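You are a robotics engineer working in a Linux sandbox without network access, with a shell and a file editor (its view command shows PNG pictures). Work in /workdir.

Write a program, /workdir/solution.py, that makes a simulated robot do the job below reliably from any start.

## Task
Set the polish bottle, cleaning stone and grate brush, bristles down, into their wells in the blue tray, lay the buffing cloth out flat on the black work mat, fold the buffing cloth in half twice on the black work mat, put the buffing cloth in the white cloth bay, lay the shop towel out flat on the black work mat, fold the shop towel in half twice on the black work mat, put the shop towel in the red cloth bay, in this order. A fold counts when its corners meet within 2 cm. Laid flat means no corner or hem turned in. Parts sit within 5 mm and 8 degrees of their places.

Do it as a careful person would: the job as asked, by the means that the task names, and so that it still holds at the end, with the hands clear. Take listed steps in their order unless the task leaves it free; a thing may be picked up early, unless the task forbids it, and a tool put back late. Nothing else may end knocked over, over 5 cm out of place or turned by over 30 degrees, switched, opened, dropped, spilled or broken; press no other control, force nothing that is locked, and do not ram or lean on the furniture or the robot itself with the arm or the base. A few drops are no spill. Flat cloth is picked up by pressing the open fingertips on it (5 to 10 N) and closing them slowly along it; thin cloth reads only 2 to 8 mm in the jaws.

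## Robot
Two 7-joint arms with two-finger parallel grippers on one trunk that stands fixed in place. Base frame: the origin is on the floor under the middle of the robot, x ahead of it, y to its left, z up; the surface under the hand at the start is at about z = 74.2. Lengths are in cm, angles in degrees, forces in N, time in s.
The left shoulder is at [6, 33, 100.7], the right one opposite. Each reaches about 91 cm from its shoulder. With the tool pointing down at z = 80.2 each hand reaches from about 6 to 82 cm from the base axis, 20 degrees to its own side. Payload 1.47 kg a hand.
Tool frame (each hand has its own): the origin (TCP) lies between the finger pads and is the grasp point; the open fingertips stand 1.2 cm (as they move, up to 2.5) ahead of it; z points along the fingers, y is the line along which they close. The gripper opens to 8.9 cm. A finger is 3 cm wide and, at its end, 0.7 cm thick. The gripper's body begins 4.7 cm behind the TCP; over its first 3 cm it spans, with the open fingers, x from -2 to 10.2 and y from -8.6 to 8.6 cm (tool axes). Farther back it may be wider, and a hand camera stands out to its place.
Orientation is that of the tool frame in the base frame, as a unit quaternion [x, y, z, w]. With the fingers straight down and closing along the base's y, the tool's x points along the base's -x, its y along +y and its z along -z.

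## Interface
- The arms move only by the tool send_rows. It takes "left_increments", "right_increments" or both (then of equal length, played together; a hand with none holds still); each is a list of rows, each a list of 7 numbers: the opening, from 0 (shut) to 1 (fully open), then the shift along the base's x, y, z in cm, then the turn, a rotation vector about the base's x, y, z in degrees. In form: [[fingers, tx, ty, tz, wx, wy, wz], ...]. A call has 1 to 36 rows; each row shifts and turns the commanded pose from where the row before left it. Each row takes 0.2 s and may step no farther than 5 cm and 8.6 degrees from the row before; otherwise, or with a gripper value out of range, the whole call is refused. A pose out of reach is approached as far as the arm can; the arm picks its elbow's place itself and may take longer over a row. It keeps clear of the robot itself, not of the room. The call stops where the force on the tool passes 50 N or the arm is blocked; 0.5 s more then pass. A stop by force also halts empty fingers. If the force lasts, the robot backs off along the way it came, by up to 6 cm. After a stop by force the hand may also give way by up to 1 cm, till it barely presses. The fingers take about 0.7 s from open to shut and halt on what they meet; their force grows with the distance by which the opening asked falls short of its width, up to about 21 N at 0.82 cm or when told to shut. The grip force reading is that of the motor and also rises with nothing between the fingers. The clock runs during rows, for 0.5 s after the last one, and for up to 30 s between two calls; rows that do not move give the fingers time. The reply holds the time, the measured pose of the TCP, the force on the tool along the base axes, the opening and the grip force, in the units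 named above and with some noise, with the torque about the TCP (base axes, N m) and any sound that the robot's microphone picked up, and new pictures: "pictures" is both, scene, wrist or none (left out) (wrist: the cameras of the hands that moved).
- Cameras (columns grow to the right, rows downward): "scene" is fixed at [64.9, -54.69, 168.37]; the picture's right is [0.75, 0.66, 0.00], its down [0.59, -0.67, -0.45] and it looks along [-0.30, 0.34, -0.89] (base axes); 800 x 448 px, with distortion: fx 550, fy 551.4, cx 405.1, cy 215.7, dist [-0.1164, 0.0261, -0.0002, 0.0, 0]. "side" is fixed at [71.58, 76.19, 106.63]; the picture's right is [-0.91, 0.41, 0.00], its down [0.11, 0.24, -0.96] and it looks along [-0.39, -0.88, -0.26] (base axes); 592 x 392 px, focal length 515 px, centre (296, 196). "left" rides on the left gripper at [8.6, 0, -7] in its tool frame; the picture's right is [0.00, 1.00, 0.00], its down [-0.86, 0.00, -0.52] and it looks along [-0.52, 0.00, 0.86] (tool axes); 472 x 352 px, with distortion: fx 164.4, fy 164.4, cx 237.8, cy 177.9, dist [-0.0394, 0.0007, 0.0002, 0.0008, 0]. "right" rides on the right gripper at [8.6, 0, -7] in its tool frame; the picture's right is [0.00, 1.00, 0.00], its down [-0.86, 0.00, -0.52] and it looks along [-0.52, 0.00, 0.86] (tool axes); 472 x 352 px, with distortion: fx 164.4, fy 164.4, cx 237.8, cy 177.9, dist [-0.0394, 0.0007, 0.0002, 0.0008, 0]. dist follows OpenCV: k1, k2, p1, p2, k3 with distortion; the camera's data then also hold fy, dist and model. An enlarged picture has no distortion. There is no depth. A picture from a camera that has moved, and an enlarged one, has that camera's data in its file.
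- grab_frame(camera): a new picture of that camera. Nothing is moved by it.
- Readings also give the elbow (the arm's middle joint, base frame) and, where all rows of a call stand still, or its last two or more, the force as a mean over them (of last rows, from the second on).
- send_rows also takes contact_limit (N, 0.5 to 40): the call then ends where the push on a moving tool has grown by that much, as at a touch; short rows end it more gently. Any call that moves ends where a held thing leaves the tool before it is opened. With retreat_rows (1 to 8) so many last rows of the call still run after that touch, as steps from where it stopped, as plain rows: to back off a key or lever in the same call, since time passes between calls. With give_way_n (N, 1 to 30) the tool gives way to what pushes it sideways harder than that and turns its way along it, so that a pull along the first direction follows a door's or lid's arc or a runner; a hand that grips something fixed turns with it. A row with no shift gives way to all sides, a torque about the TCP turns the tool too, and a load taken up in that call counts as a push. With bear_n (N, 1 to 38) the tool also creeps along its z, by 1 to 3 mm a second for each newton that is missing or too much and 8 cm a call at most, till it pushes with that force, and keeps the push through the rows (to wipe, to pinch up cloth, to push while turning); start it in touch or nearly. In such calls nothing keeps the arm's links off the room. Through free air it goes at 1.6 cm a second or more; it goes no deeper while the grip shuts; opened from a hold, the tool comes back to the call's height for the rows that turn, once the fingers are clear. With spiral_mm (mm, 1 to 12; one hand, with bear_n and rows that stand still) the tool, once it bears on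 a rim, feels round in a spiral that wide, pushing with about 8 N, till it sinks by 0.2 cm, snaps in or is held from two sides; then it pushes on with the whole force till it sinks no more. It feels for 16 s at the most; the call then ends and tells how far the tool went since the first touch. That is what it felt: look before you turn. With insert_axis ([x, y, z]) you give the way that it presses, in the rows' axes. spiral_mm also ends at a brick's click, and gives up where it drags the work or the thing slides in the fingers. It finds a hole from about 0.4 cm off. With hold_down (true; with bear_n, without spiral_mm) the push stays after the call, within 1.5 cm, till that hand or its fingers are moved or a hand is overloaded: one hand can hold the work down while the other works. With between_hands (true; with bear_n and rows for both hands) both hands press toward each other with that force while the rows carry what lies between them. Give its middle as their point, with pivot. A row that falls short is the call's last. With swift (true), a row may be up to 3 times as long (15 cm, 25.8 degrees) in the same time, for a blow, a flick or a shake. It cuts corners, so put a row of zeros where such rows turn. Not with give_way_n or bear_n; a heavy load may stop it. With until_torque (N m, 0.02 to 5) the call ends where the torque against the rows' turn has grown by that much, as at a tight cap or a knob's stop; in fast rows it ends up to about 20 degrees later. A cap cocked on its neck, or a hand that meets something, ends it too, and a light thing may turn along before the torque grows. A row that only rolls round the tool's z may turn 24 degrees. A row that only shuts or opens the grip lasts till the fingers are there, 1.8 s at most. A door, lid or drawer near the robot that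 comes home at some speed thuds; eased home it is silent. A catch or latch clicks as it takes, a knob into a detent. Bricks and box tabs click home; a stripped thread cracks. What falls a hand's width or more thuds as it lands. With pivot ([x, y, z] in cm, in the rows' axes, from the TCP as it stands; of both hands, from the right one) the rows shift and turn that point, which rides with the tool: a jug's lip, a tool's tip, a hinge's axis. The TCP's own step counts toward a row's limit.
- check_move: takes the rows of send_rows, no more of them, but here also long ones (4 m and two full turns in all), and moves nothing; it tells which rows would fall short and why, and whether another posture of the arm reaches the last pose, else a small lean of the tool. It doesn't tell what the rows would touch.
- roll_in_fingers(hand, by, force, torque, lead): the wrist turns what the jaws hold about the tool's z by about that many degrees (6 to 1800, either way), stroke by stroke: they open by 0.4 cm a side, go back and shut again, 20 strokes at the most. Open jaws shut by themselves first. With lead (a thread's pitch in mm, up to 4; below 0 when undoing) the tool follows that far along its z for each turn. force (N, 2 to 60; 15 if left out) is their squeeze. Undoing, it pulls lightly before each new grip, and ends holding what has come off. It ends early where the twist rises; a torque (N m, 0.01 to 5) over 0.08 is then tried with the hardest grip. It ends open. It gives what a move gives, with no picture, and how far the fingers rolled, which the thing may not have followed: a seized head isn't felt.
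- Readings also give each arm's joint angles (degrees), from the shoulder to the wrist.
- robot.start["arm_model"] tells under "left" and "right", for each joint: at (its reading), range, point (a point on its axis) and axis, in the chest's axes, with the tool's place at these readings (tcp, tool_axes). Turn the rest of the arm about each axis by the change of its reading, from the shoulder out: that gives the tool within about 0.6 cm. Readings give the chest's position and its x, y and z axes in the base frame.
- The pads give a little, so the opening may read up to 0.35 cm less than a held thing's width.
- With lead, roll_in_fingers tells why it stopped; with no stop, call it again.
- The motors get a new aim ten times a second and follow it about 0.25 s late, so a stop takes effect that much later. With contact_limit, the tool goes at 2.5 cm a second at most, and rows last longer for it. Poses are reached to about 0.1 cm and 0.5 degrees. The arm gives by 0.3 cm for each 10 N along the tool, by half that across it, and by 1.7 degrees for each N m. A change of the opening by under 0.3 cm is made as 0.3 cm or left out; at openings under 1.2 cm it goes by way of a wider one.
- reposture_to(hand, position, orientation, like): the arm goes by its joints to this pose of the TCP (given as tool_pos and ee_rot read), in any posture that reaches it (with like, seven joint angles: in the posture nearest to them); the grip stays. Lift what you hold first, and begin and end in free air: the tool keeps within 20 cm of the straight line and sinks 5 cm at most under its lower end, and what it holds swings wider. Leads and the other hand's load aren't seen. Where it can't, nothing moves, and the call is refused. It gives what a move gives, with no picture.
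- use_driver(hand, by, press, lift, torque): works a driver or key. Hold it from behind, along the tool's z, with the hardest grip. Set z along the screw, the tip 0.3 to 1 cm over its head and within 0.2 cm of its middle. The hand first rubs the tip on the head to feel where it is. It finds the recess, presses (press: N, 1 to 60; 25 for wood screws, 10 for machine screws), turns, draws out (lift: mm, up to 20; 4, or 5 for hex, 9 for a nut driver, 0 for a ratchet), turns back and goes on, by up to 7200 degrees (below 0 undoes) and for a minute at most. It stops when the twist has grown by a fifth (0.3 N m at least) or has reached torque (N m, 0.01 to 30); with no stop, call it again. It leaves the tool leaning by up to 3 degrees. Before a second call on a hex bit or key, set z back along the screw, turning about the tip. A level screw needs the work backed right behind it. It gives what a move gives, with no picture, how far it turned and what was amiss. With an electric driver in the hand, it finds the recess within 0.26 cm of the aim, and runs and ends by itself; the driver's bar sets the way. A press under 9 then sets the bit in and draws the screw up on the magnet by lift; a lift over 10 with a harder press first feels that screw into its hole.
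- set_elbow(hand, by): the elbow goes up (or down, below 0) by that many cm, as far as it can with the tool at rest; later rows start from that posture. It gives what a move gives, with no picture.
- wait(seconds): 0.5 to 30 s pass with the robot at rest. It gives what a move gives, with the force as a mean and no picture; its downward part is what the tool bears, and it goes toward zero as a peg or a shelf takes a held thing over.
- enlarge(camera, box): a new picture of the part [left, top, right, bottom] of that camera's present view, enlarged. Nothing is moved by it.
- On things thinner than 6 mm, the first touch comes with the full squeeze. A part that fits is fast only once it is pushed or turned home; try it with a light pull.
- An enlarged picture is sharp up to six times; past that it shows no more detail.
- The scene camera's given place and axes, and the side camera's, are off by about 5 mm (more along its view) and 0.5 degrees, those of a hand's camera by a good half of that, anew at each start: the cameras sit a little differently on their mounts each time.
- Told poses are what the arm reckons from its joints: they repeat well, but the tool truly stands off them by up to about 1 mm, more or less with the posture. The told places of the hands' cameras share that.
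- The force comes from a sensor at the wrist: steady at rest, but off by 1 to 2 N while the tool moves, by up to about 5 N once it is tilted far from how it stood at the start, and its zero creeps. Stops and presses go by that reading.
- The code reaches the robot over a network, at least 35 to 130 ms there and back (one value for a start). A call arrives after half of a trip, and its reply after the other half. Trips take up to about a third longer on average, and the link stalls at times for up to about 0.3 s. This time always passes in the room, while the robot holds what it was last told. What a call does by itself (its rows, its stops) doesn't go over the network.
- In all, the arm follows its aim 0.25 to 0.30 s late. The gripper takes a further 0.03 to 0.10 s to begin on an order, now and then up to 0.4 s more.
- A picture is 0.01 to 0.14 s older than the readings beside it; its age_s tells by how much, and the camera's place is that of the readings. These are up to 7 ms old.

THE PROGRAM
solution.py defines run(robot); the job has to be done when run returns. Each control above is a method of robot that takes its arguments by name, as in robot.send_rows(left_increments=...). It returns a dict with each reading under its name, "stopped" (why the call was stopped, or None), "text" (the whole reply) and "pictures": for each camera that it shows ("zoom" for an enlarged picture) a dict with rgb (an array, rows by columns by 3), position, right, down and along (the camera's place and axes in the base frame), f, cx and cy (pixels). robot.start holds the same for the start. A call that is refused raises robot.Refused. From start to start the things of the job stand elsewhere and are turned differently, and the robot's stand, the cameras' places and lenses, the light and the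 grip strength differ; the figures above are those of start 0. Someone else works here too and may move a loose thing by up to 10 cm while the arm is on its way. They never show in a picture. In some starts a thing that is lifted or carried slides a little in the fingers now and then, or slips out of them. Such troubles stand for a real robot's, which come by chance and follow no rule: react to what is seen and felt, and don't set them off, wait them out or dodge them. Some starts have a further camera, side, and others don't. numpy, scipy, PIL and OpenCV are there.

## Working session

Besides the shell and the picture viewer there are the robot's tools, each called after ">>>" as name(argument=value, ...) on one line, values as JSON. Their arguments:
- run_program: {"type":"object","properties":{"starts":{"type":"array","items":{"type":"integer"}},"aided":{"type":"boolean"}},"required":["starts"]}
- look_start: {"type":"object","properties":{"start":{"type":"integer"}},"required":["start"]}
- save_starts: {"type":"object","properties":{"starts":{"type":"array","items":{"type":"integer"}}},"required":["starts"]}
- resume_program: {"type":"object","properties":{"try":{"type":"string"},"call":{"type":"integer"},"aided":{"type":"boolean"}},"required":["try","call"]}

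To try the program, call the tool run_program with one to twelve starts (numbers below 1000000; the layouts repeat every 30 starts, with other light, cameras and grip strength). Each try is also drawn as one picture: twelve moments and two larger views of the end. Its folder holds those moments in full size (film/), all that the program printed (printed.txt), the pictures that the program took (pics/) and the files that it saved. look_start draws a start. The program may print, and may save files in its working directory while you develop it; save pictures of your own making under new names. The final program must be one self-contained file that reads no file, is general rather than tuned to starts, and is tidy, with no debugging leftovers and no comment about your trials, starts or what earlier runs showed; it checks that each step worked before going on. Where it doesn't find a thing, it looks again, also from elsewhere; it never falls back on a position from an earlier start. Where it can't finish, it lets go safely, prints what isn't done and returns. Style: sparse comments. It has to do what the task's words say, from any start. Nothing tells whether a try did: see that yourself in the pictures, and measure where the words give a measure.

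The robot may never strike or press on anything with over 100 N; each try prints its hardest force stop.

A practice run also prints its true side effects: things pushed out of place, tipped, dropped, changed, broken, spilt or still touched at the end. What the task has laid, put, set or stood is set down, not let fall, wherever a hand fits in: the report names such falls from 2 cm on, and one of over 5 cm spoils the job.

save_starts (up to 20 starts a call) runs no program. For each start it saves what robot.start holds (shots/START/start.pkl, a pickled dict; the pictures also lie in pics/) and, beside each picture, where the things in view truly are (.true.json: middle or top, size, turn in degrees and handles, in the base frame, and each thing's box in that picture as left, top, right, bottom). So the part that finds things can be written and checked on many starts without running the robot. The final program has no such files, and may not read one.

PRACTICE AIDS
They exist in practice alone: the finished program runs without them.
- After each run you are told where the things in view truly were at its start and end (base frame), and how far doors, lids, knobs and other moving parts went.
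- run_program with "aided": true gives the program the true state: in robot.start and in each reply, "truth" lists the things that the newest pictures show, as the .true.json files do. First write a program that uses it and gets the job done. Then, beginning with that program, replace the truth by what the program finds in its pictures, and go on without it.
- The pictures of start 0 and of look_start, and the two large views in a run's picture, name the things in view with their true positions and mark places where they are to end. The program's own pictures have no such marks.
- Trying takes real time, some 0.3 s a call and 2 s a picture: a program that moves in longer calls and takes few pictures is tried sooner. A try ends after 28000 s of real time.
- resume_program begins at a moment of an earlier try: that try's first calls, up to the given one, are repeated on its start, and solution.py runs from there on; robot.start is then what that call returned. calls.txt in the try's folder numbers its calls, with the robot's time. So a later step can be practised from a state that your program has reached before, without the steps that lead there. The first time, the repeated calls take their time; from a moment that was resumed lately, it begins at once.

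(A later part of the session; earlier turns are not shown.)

View /workdir/view/m.png

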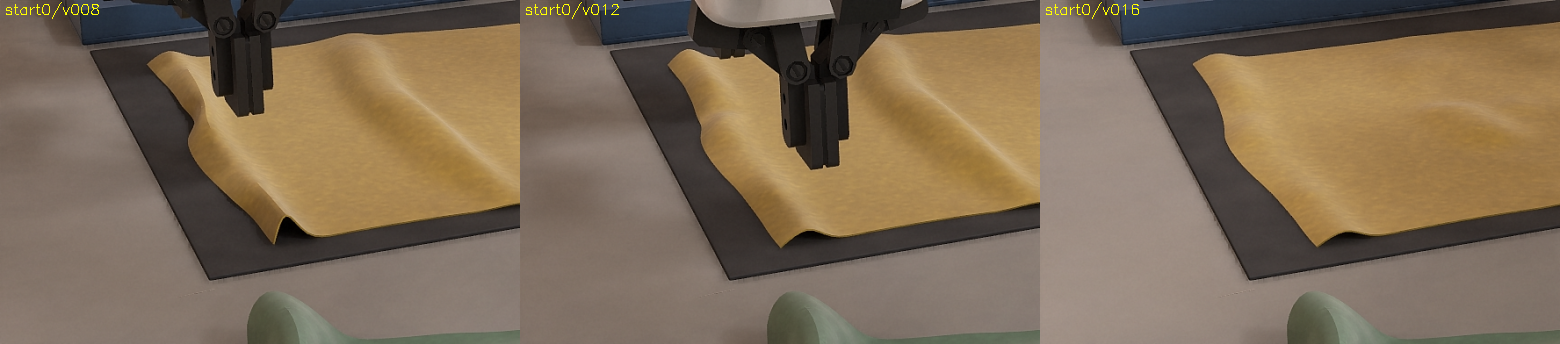

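```bash
cd /workdir && wc -l src/*.py && cat src/p0_head.py && cat src/p3_body.py
```

```text
   42 src/p0_head.py
  270 src/p1_vision.py
   46 src/p2_things.py
  149 src/p3_body.py
  335 src/p4_parts.py
   62 src/p5_sheets.py
  236 src/p6_cloth.py
 1140 total
"""Packs the grill care kit: three parts into their wells, two cloths folded twice into their bays."""
import cv2
import numpy as np
from scipy.spatial.transform import Rotation

HANDS = ('left', 'right')
TABLE, MAT, STRIP, WELL_FLOOR, TRAY_TOP = 74.0, 74.2, 76.35, 74.4, 77.0
UP = np.array([0., 0., 1.])


class Trouble(Exception):
    """A step could not be done."""


def vec(*v):
    return np.hstack(v).astype(float)


def norm(v):
    return float(np.linalg.norm(v))


def unit(v):
    return np.asarray(v, float) / max(norm(v), 1e-9)


def bearing(v):
    return float(np.degrees(np.arctan2(v[1], v[0])))


def toward(angle):
    return vec(np.cos(np.radians(angle)), np.sin(np.radians(angle)))


def turn(*rotvec):
    return Rotation.from_rotvec(vec(*rotvec), degrees=True).as_matrix()


def wrap(angle, period=360):
    return (angle + period / 2) % period - period / 2


# ---------------------------------------------------------------- the arms

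SHOULDER = {'left': vec(6, 33), 'right': vec(6, -33)}
SIDE = {'left': 1, 'right': -1}
FULL_WIDTH = 8.9
FINGERS_DOWN = np.diag([-1., 1., -1.])


def tool_axes(yaw, lean=(0, 0)):
    """Yaw 0 has the camera toward the robot; lean is the level vector, in degrees, along which the fingers point."""
    return turn(lean[1], -lean[0], 0) @ turn(0, 0, yaw) @ FINGERS_DOWN


def finger_reach(width):
    """How far the fingertips stand ahead of the TCP."""
    return np.sqrt(5.4 ** 2 - (max(width - 1.9, 0) / 2) ** 2) - 2.88


def spare_reach(hand, place):
    """How much farther the upright tool could go from its shoulder."""
    return np.sqrt(72.3 ** 2 - max(place[2] - 77, 0) ** 2) - norm(place[:2] - SHOULDER[hand])


def reaching_lean(hand, place):
    return unit(place[:2] - SHOULDER[hand]) * np.clip((1 - spare_reach(hand, place)) / .38, 0, 35)


def wrist_yaw(hand, place, yaw, period=360, near=None):
    """The yaw, among those that differ by the period, that the wrist reaches best."""
    middle = bearing(place[:2] - SHOULDER[hand]) + SIDE[hand] * 172
    options = [yaw + k * period for k in range(-12, 13)]
    allowed = [a for a in options if abs(a - middle) < 168] or [min(options, key=lambda a: abs(a - middle))]
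    return min(allowed, key=lambda a: abs(a - (middle if near is None else near)))


class Body:
    def __init__(self, robot):
        self.robot, self.now = robot, robot.start
        self.width = {h: self.opening(h) if self.opening(h) > 5 else 0 for h in HANDS}
        self.mounts = {h: Mount() for h in HANDS}

    def place(self, hand):
        return vec(self.now[hand + '_tool_pos'])

    def axes(self, hand):
        return Rotation.from_quat(self.now[hand + '_ee_rot']).as_matrix()

    def opening(self, hand):
        return self.now[hand + '_opening']

    def force(self, hand):
        return vec(self.now[hand + '_ft_force'])

    def lean(self, hand):
        z = self.axes(hand)[:, 2]
        return unit(z[:2]) * np.degrees(np.arctan2(norm(z[:2]), -z[2]))

    def yaw(self, hand):
        lean = self.lean(hand)
        yaw = bearing(-turn(-lean[1], lean[0], 0) @ self.axes(hand)[:, 0])
        wound = bearing(self.place(hand)[:2] - SHOULDER[hand]) + SIDE[hand] * (171 + self.now[hand + '_joint angles'][6])
        return wound + wrap(yaw - wound)

    def call(self, control, **arguments):
        try:
            self.now = getattr(self.robot, control)(**arguments)
        except self.robot.Refused as refusal:
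            raise Trouble(f'{control} was refused: {refusal}')
        return self.now

    def look(self, hand):
        picture = self.robot.grab_frame(camera=hand)['pictures'][hand]
        return View(picture, self.mounts[hand], self.opening(hand))

    def plan(self, paths, step, spin):
        """Rows for each hand's stations, which may give: to, by, z, yaw, lean, width and the least number of rows."""
        at = {h: dict(to=self.place(h), yaw=self.yaw(h), lean=self.lean(h), width=self.width[h]) for h in paths}
        rows = {h: [] for h in paths}
        for index in range(max(map(len, paths.values()))):
            goal, count = {}, 1
            for h, path in paths.items():
                station = path[index] if index < len(path) else {}
                g = goal[h] = {key: station.get(key, value) for key, value in at[h].items()}
                g['to'], g['lean'] = vec(g['to']) + station.get('by', 0), vec(g['lean'])
                g['to'][2] = station.get('z', g['to'][2])
                swing = abs(g['yaw'] - at[h]['yaw']) + norm(g['lean'] - at[h]['lean'])
                count = max(count, station.get('rows', 1), int(np.ceil(max(norm(g['to'] - at[h]['to']) / step, swing / spin) - .02)))
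            for h, g in goal.items():
                poses = [{key: value + (g[key] - value) * k / count for key, value in at[h].items()} for k in range(count + 1)]
                for a, b in zip(poses, poses[1:]):
                    twist = Rotation.from_matrix(tool_axes(b['yaw'], b['lean']) @ tool_axes(a['yaw'], a['lean']).T)
                    rows[h].append(vec(np.clip(b['width'] / FULL_WIDTH, 0, 1), b['to'] - a['to'], twist.as_rotvec(degrees=True)).tolist())
            at = goal
        return rows, at

    def move(self, paths, step=4.5, spin=8.2, may_empty=False, **options):
        """Moves the hands together; tells whether a touch ended it, and raises Trouble for any other early end."""
        rows, goal = self.plan(paths, step, spin)
        for first in range(0, max(map(len, rows.values())), 36):
            self.call('send_rows', **{h + '_increments': r[first:first + 36] for h, r in rows.items()}, **options)
            self.width.update({h: r[first:first + 36][-1][0] * FULL_WIDTH for h, r in rows.items()})
            stop = self.now['stopped']
            if stop and 'as much as was asked' in stop:
                return True
            if stop and may_empty and 'left the tool' in stop:
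                return False
            if stop:
                raise Trouble(stop)
        free = slice(2) if 'bear_n' in options else slice(3)
        if any(norm((self.place(h) - g['to'])[free]) > 1.2 for h, g in goal.items()):
            raise Trouble('a hand fell short of its place')
        return False

    def go(self, hand, *stations, **options):
        return self.move({hand: stations}, **options)

    def can(self, paths):
        rows = self.plan(paths, 60, 45)[0]
        try:
            return 'every row is in reach' in self.robot.check_move(**{h + '_increments': r for h, r in rows.items()})['text']
        except self.robot.Refused:
            return False

    def raise_elbow(self, hand):
        """Brings the arm back into the upright plane through its hand: clear of the walls and of its joints' ends."""
        joints = self.now[hand + '_joint angles']
        if abs(joints[2]) > 35 or abs(joints[4]) > 15:
            like = [bearing(self.place(hand)[:2] - SHOULDER[hand]), joints[1] * np.cos(np.radians(joints[2])), 0, joints[3], 0, *joints[5:]]
            try:
                self.call('reposture_to', hand=hand, position=self.place(hand).tolist(), orientation=self.now[hand + '_ee_rot'], like=like)
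            except Trouble as trouble:
                log('REPOSTURE', trouble)

    def fly(self, goals, height=92):
        """Takes empty hands, over everything on the table, to their goals: a place and a yaw each."""
        paths = {}
        for h, (place, yaw) in goals.items():
            here, there = self.place(h), vec(place[:2], max(place[2], height))
            rise = vec(here[:2], max(here[2], height))
            paths[h] = [dict(to=rise, lean=reaching_lean(h, rise)), dict(to=there, yaw=yaw, lean=reaching_lean(h, there))]
            if place[2] < height:
                paths[h].append(dict(to=place, lean=reaching_lean(h, place)))
        if all(self.place(h)[2] > height - .5 for h in goals):
            paths = {h: path[1:] for h, path in paths.items()}
        self.move(paths)
        for h in goals:
            self.raise_elbow(h)
```

```bash
cd /workdir && cat src/p5_sheets.py && cat src/p6_cloth.py
```

```text
# ---------------------------------------------------------------- cloths as seen

CLOTH = 27.8
NEAR_RIGHT, FAR_RIGHT, FAR_LEFT, NEAR_LEFT = range(4)


class Cloth:
    def __init__(self, name, tint, bay):
        self.name, self.tint, self.bay = name, tint, bay


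CLOTHS = (Cloth('buffing cloth', 'yellow', WHITE_BAY), Cloth('shop towel', 'green', RED_BAY))


def leftward(v):
    return vec(-v[1], v[0])


class Sheet:
    """A cloth's outline from above. Side k runs counter-clockwise from corner k to the next."""

    def __init__(self, rim, views, is_whole):
        self.rim, self.views, self.is_whole = rim, views, is_whole
        self.area = cv2.contourArea(np.float32(rim))
        box = cv2.boxPoints(cv2.minAreaRect(np.float32(rim)))
        self.centre = vec(box.mean(0))
        tips = sorted(box, key=lambda p: (bearing(p - self.centre) + 180) % 360)
        for k in list(range(4)) * 3:
            tips[k] = rim[(rim @ leftward(tips[k - 1] - tips[(k + 1) % 4])).argmax()]
        self.tips = np.roll(tips, -np.argmin(np.sum(tips, 1)), 0)
        self.outs = np.array([-leftward(unit(self.tips[(k + 1) % 4] - self.tips[k])) for k in range(4)])
        self.corners = np.array([self.full_corner(k) for k in range(4)])
        self.sides = np.linalg.norm(np.roll(self.corners, -1, 0) - self.corners, axis=1)
        self.gaps = np.array([np.linalg.norm(rim - corner, axis=1).min() for corner in self.corners])

    def full_corner(self, k):
        """Where the corner would be if none of it were turned in."""
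        near, outs = self.rim[np.linalg.norm(self.rim - self.tips[k], axis=1) < 5], self.outs[[k - 1, k]]
        return np.linalg.lstsq(outs, (near @ outs.T).max(0), rcond=.05)[0]

    def edge(self, place, out):
        """The outermost point of the cloth in front of a finger at this place."""
        ahead = self.rim[np.abs((self.rim - place) @ leftward(out)) < 1.2]
        return place + out * ((ahead - place) @ out).max() if len(ahead) else place


def find_sheet(cloth, views, grid, z):
    shown, weights = np.zeros(grid.shape), np.zeros(grid.shape)
    for view in views:
        rgb, seen = view.plan(grid, z)
        weight = seen / (((grid.xy - view.place[:2]) ** 2).sum(-1) + (view.place[2] - z) ** 2) ** 3
        shown, weights = shown + weight * colour(cloth.tint, rgb), weights + weight
    mask = cv2.morphologyEx(np.uint8(shown > .6 * weights), cv2.MORPH_CLOSE, np.ones((5, 5)))
    contours = cv2.findContours(mask, cv2.RETR_EXTERNAL, cv2.CHAIN_APPROX_NONE)[0]
    rim = max(contours, key=cv2.contourArea, default=None)
    if rim is None or cv2.contourArea(rim) * grid.cell ** 2 < 20:
        return None
    columns, rows = rim[:, 0].T
    is_whole = cv2.erode(np.uint8(weights > 0), np.ones((5, 5)))[rows, columns].all()
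    return Sheet(grid.xy[rows, columns], views, is_whole)


# ---------------------------------------------------------------- handling cloth

INSET, BITE = 1.7, 3.3
AHEAD = vec(1, 0)


class Grip:
    """A pinch at a cloth's edge: one finger rests on the cloth, the other sweeps the edge toward it."""

    def __init__(self, edge, out, yaw, layers=1):
        self.edge, self.out, self.yaw, self.layers = edge, out, yaw, layers
        self.bite = BITE + .3 * (layers > 2)
        self.widths = np.linspace(self.bite + 1.3, .7, 10)

    def station(self, width, above=0):
        """The hand leans just enough for the outer finger to reach the floor beside the cloth."""
        drop, steepest = {1: (.11, 2.5), 2: (.165, 3.5), 4: (.25, 4.5)}[self.layers]
        lean = -self.out * min(np.degrees(drop / (width + .7)), steepest)
        _, across, along = tool_axes(self.yaw, lean).T
        pad = vec(self.edge - self.out * self.bite, MAT - .1 + drop + above)
        place = pad - along * finger_reach(width) + across * np.sign(across[:2] @ self.out) * width / 2
        return dict(to=place, yaw=self.yaw, lean=lean, width=width)

    def sweep(self):
        stations = [self.station(width) for width in self.widths]
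        return [dict(rows=3)] + [dict(by=(b['to'] - a['to']) * (1, 1, 0), lean=b['lean'], width=b['width']) for a, b in zip(stations, stations[1:])]


class MiddleGrip(Grip):
    """A pinch inside the cloth: both fingers gather it alike."""

    def station(self, width, above=0):
        return dict(to=vec(self.edge, MAT + finger_reach(width) + above), yaw=self.yaw, lean=vec(0, 0), width=width)


class Folder(Bench):
    def __init__(self, robot):
        super().__init__(robot)
        self.last_seen = None

    def work_spot(self):
        """Where the middle of a spread cloth is best: on the mat, in easy reach, and away from the bottle."""
        x, y = self.mat.place[:2]
        return vec(np.clip(45, x - 2.5, x + 2.5), y + 1.2)

    def see(self, cloth, views, around):
        low = np.maximum(around - 26, self.mat.place[:2] - (23, 50))
        high = np.minimum(around + 26, self.mat.place[:2] + (40, 59))
        return find_sheet(cloth, views, Grid(low, high, .15), MAT + .1)

    def look_over(self, around, height):
        x = np.clip(around[0], 40, 56)
        if around[1] > self.mat.place[1] + 12:
            self.make_way('left')
            goals = {'left': (vec(x, around[1], height + 8), 270)}
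        else:
            y = max(around[1], self.mat.place[1] - 8)
            goals = {'left': (vec(x, y + 12, height), 270), 'right': (vec(x, y - 12, height), -90)}
        self.fly(goals, 90)
        return [self.look(hand) for hand in goals]

    def inspect(self, cloth):
        """The cloth's whole outline, sought first where it was last known to be."""
        mat = self.mat.place[:2]
        for around in (self.last_seen, mat + (0, 34), mat, mat + (14, 36), mat + (0, 18), mat - (0, 15)):
            views = []
            for height in (94, 97, 100):
                views = views + self.look_over(around, height)
                sheet = self.see(cloth, views, around)
                if not sheet:
                    break
                around = self.last_seen = sheet.centre
                if sheet.is_whole:
                    return sheet
        raise Trouble(f'the {cloth.name} is not to be found')

    def aim(self, cloth, sheet, grips_on):
        """Hovers over the grips that grips_on names for an outline, and returns them as seen from there."""
        grips = grips_on(sheet)
        self.fly({h: (vec(g.station(4)['to'][:2], 86), g.yaw) for h, g in grips.items()}, 86)
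        closer = self.see(cloth, sheet.views + [self.look(h) for h in grips], sheet.centre)
        if not closer or max(norm(grips[h].edge - g.edge) for h, g in grips_on(closer).items()) > 1.5:
            raise Trouble('the cloth is not where it was')
        return grips_on(closer)

    def pinch(self, grips):
        self.move({h: [g.station(g.widths[0], above) for above in (4, .8)] for h, g in grips.items()})
        self.move({h: [dict(g.station(g.widths[0], .25), rows=2), dict(rows=1)] for h, g in grips.items()})
        if isinstance(list(grips.values())[0], MiddleGrip):
            self.level(grips)
        self.move({h: g.sweep() for h, g in grips.items()}, bear_n=6)
        self.move({h: [dict(by=-.22 * self.axes(h)[:, 2], rows=2)] for h in grips})
        loose = list(grips)
        for _ in range(4):
            self.move({h: [dict(width=0)] for h in loose})
            loose = [h for h in loose if self.now[h + '_gripper_force'] < 11]
            if not loose:
                break
            self.move({h: [dict(width=self.opening(h) + .4)] for h in loose})
        self.check_pinch(grips)

    def level(self, grips):
        """Tilts each hand till its two fingers bear alike."""
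        def wrench(h):
            return np.array([self.force(h), vec(self.now[h + '_wrist_torque']) * 100])
        free, tilts = {h: wrench(h) for h in grips}, {h: 0 for h in grips}
        for _ in range(5):
            self.move({h: [dict(lean=self.lean(h) + g.out * tilts[h], rows=2), dict(rows=3)] for h, g in grips.items()}, bear_n=7)
            for h, g in grips.items():
                force, torque = wrench(h) - free[h]
                torque -= np.cross(self.axes(h)[:, 2] * finger_reach(g.widths[0]), force)
                off_centre = np.cross(UP, torque)[:2] @ g.out / max(force[2], 2)
                log('COP', h, round(off_centre, 2), force, self.lean(h))
                tilts[h] = .15 * off_centre * (abs(off_centre) > .9)
            if not any(tilts.values()):
                return

    def check_pinch(self, hands):
        if any(self.opening(h) < .08 or self.width[h] > 0 for h in hands):
            raise Trouble('the cloth is not in the fingers')

    def corner_grip(self, sheet, side, end, yaw, layers=1):
        """The grip on that side of the outline, at its first (0) or second (1) corner."""
        out = sheet.outs[side]
        place = sheet.corners[(side + end) % 4] + leftward(out) * (INSET - .5 * (layers > 1)) * (1 - 2 * end)
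        return Grip(sheet.edge(place, out), out, yaw + wrap(bearing(out) + 90 - yaw, 180), layers)

    def far_grips(self, sheet):
        return {'right': self.corner_grip(sheet, 1, 0, -90), 'left': self.corner_grip(sheet, 1, 1, 270)}

    def tighten(self, most):
        """Draws the hem between the hands straight, and returns half their distance."""
        along = unit(self.place('left') - self.place('right'))
        self.move({h: [dict(by=SIDE[h] * along * most / 2, rows=int(most / .25))] for h in HANDS}, contact_limit=2)
        pull = (self.force('right') - self.force('left')) @ along / 2
        self.move({h: [dict(by=-SIDE[h] * along * np.clip((pull - .5) * .04, 0, .3), rows=2)] for h in HANDS})
        self.check_pinch(HANDS)
        return norm(self.place('left') - self.place('right')) / 2

    def carry_hem(self, half, stations, **options):
        """Moves the hem between the hands through stations of its middle, its outward bearing, and a lean along that."""
        paths = {h: [] for h in HANDS}
        for middle, angle, lean in stations:
            for h, yaw in zip(HANDS, (270, -90)):
                place = middle + vec(leftward(toward(angle)), 0) * SIDE[h] * half
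                paths[h].append(dict(to=place, yaw=yaw + angle, lean=toward(angle) * lean + reaching_lean(h, place) * (place[2] > 85)))
        self.move(paths, **options)
        self.check_pinch(HANDS)

    def press_drag(self, strokes, shift=None, layers=1):
        """Shut fingers come down on the cloth along their stations, press on it, and draw it along."""
        touch = MAT + finger_reach(0) - .1 + .1 * layers
        paths = {h: [dict(to=vec(xy, touch + up), yaw=yaw, lean=(0, 0), width=0, rows=2) for xy, up in way] for h, (way, yaw) in strokes.items()}
        self.move({h: [dict(path[0], z=80)] + path for h, path in paths.items()})
        self.move({h: [dict(rows=2)] + ([dict(by=vec(shift[h], 0), rows=int(2 * norm(shift[h])) + 1)] if shift else []) for h in strokes}, bear_n=3)
        self.move({h: [dict(by=.6 * UP, rows=2), dict(z=80)] for h in strokes}, may_empty=True)

    def slip_off(self, hands):
        self.move({h: [dict(width=1.8, rows=2), dict(by=-3 * self.axes(h)[:, 2], rows=2), dict(z=82, lean=(0, 0))] for h in hands}, may_empty=True)

    def fetch(self, cloth, sheet):
        """Brings the far hem within the right hand's reach with the left: a little by a stroke, or far by the near corner."""
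        self.make_way('left')
        place = self.far_grips(sheet)['right'].station(4)['to']
        short = 1.5 - spare_reach('right', place)
        if short < 7 and spare_reach('left', place) > 2:
            spot = sheet.corners[FAR_RIGHT] - 2.2 * (sheet.outs[0] + sheet.outs[1])
            self.fly({'left': (vec(spot, 86), 270)}, 86)
            self.press_drag({'left': ([(spot, 0)], 270)}, {'left': unit(SHOULDER['right'] - spot) * short})
            return
        grips = self.aim(cloth, sheet, lambda s: {'left': self.corner_grip(s, 3, 1, 270)})
        self.pinch(grips)
        self.last_seen = self.work_spot() + (0, 3)
        self.go('left', dict(z=78.3, rows=2), dict(to=vec(self.work_spot() - (12, 9), 78.3), lean=(0, 0)), step=2)
        self.check_pinch(['left'])
        self.slip_off(['left'])

    def spread(self, cloth, sheet):
        """Lifts the cloth by its far corners till it hangs free, and lays it out trailing."""
        self.pinch(self.aim(cloth, sheet, self.far_grips))
        self.move({h: [dict(by=vec(-sheet.outs[1], 3))] for h in HANDS}, step=2)
        half = self.tighten(3)
        spot = self.last_seen = self.work_spot()
        middle, angle = (self.place('left') + self.place('right')) / 2, bearing(self.place('left') - self.place('right')) - 90
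        self.carry_hem(half, [(vec(max(middle[0] - 10, 36), middle[1] - 2, 104), angle, 0), (vec(spot - (17, 0), 104), 0, 0)], step=3)
        self.carry_hem(half, [(vec(spot + (x, 0), z), 0, lean) for x, z, lean in TRAIL], step=2)
        self.slip_off(HANDS)

    def iron(self, sheet):
        """Presses out the arch that the pinch leaves along the far hem, and takes up the slack at the near corners."""
        out = sheet.outs[1]
        for marks in ((.065, .66), (.34, .935)):
            edges = [sheet.edge(sheet.corners[FAR_RIGHT] + leftward(out) * mark * sheet.sides[1], out) for mark in marks]
            self.press_drag({h: ([(edge - out * inward, up) for inward, up in ((.7, 1.6), (1.2, .7), (1.5, .15))], yaw + bearing(out))
                             for h, yaw, edge in zip(('right', 'left'), (-90, 270), edges)})
        spots = {h: sheet.corners[k] - 2 * (sheet.outs[k] + sheet.outs[k - 1]) for h, k in (('right', NEAR_RIGHT), ('left', NEAR_LEFT))}
        self.press_drag({h: ([(spots[h], .15)], self.yaw(h)) for h in HANDS}, {h: -1.6 * out + .4 * SIDE[h] * leftward(out) for h in HANDS})

    def middle_grips(self, sheet):
        grips = {}
        for h, side, yaw in (('right', 0, -90), ('left', 2, 270)):
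            middle = sheet.edge(sheet.corners[[side, side + 1]].mean(0), sheet.outs[side]) - sheet.outs[side] * INSET
            grips[h] = MiddleGrip(middle, leftward(sheet.outs[side]), yaw + wrap(bearing(sheet.outs[side]) - yaw, 180))
        return grips

    def first_fold(self, cloth, sheet):
        """Lifts the cloth by its middle line, so that the halves hang together, and lays them down trailing."""
        self.pinch(self.aim(cloth, sheet, self.middle_grips))
        self.move({h: [dict(by=2.3 * UP)] for h in HANDS}, step=2)
        half = self.tighten(1.5)
        middle, angle = (self.place('left') + self.place('right')) / 2, bearing(self.place('left') - self.place('right')) - 90
        spot = self.last_seen = vec(np.clip(46, self.mat.place[0] - 8, self.mat.place[0] + 8), self.work_spot()[1])
        self.carry_hem(half, [(vec(middle[:2], 92), angle, 0), (vec(spot - (13, 0), 94), 0, 0)], step=3)
        self.carry_hem(half, [(vec(spot + (x, 0), z), 0, lean) for x, z, lean in DOUBLED_TRAIL], step=1.5)
        self.move({h: [dict(width=1.6, by=(.6, 0, .3), rows=2), dict(by=(3, 0, 1.5), rows=3), dict(z=82, lean=(0, 0))] for h in HANDS}, may_empty=True)

    def side_grip(self, sheet, side, layers):
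        out = sheet.outs[side]
        return {'right': Grip(sheet.edge(sheet.corners[[side, (side + 1) % 4]].mean(0), out), out, -180 + wrap(bearing(out) + 90, 180), layers)}

    def second_fold(self, cloth, sheet):
        """Right end onto left end."""
        self.park('left')
        self.pinch(self.aim(cloth, sheet, lambda s: self.side_grip(s, 0, 2)))
        goal, out = sheet.corners[[FAR_LEFT, NEAR_LEFT]].mean(0), sheet.outs[2]
        yaw = bearing(out) - 270
        self.go('right', *[dict(to=vec(goal - out * s, z), yaw=yaw, lean=-out * lean) for s, z, lean in FLIP], step=2)
        self.check_pinch(['right'])
        self.go('right', dict(by=vec(out * .8, 0), width=2.4, rows=2), dict(by=vec(out * 3, .3), rows=3), dict(by=4 * UP, lean=(0, 0)), may_empty=True)


TRAIL = ((-12, 101.5, 0), (5.6, 84, 10), (9.6, 79.3, 28), (10.2, 77.1, 35))
DOUBLED_TRAIL = ((-13, 90.3, 0), (-8, 88.2, 0), (-4, 85, -10), (2, 80.5, -25), (6.5, 77.2, -35))
FLIP = ((23.5, 80, 0), (20.8, 83.5, 0), (15.9, 86.5, 0), (9.9, 85, 5), (6, 80.5, 12), (2.6, 78.3, 12))
```

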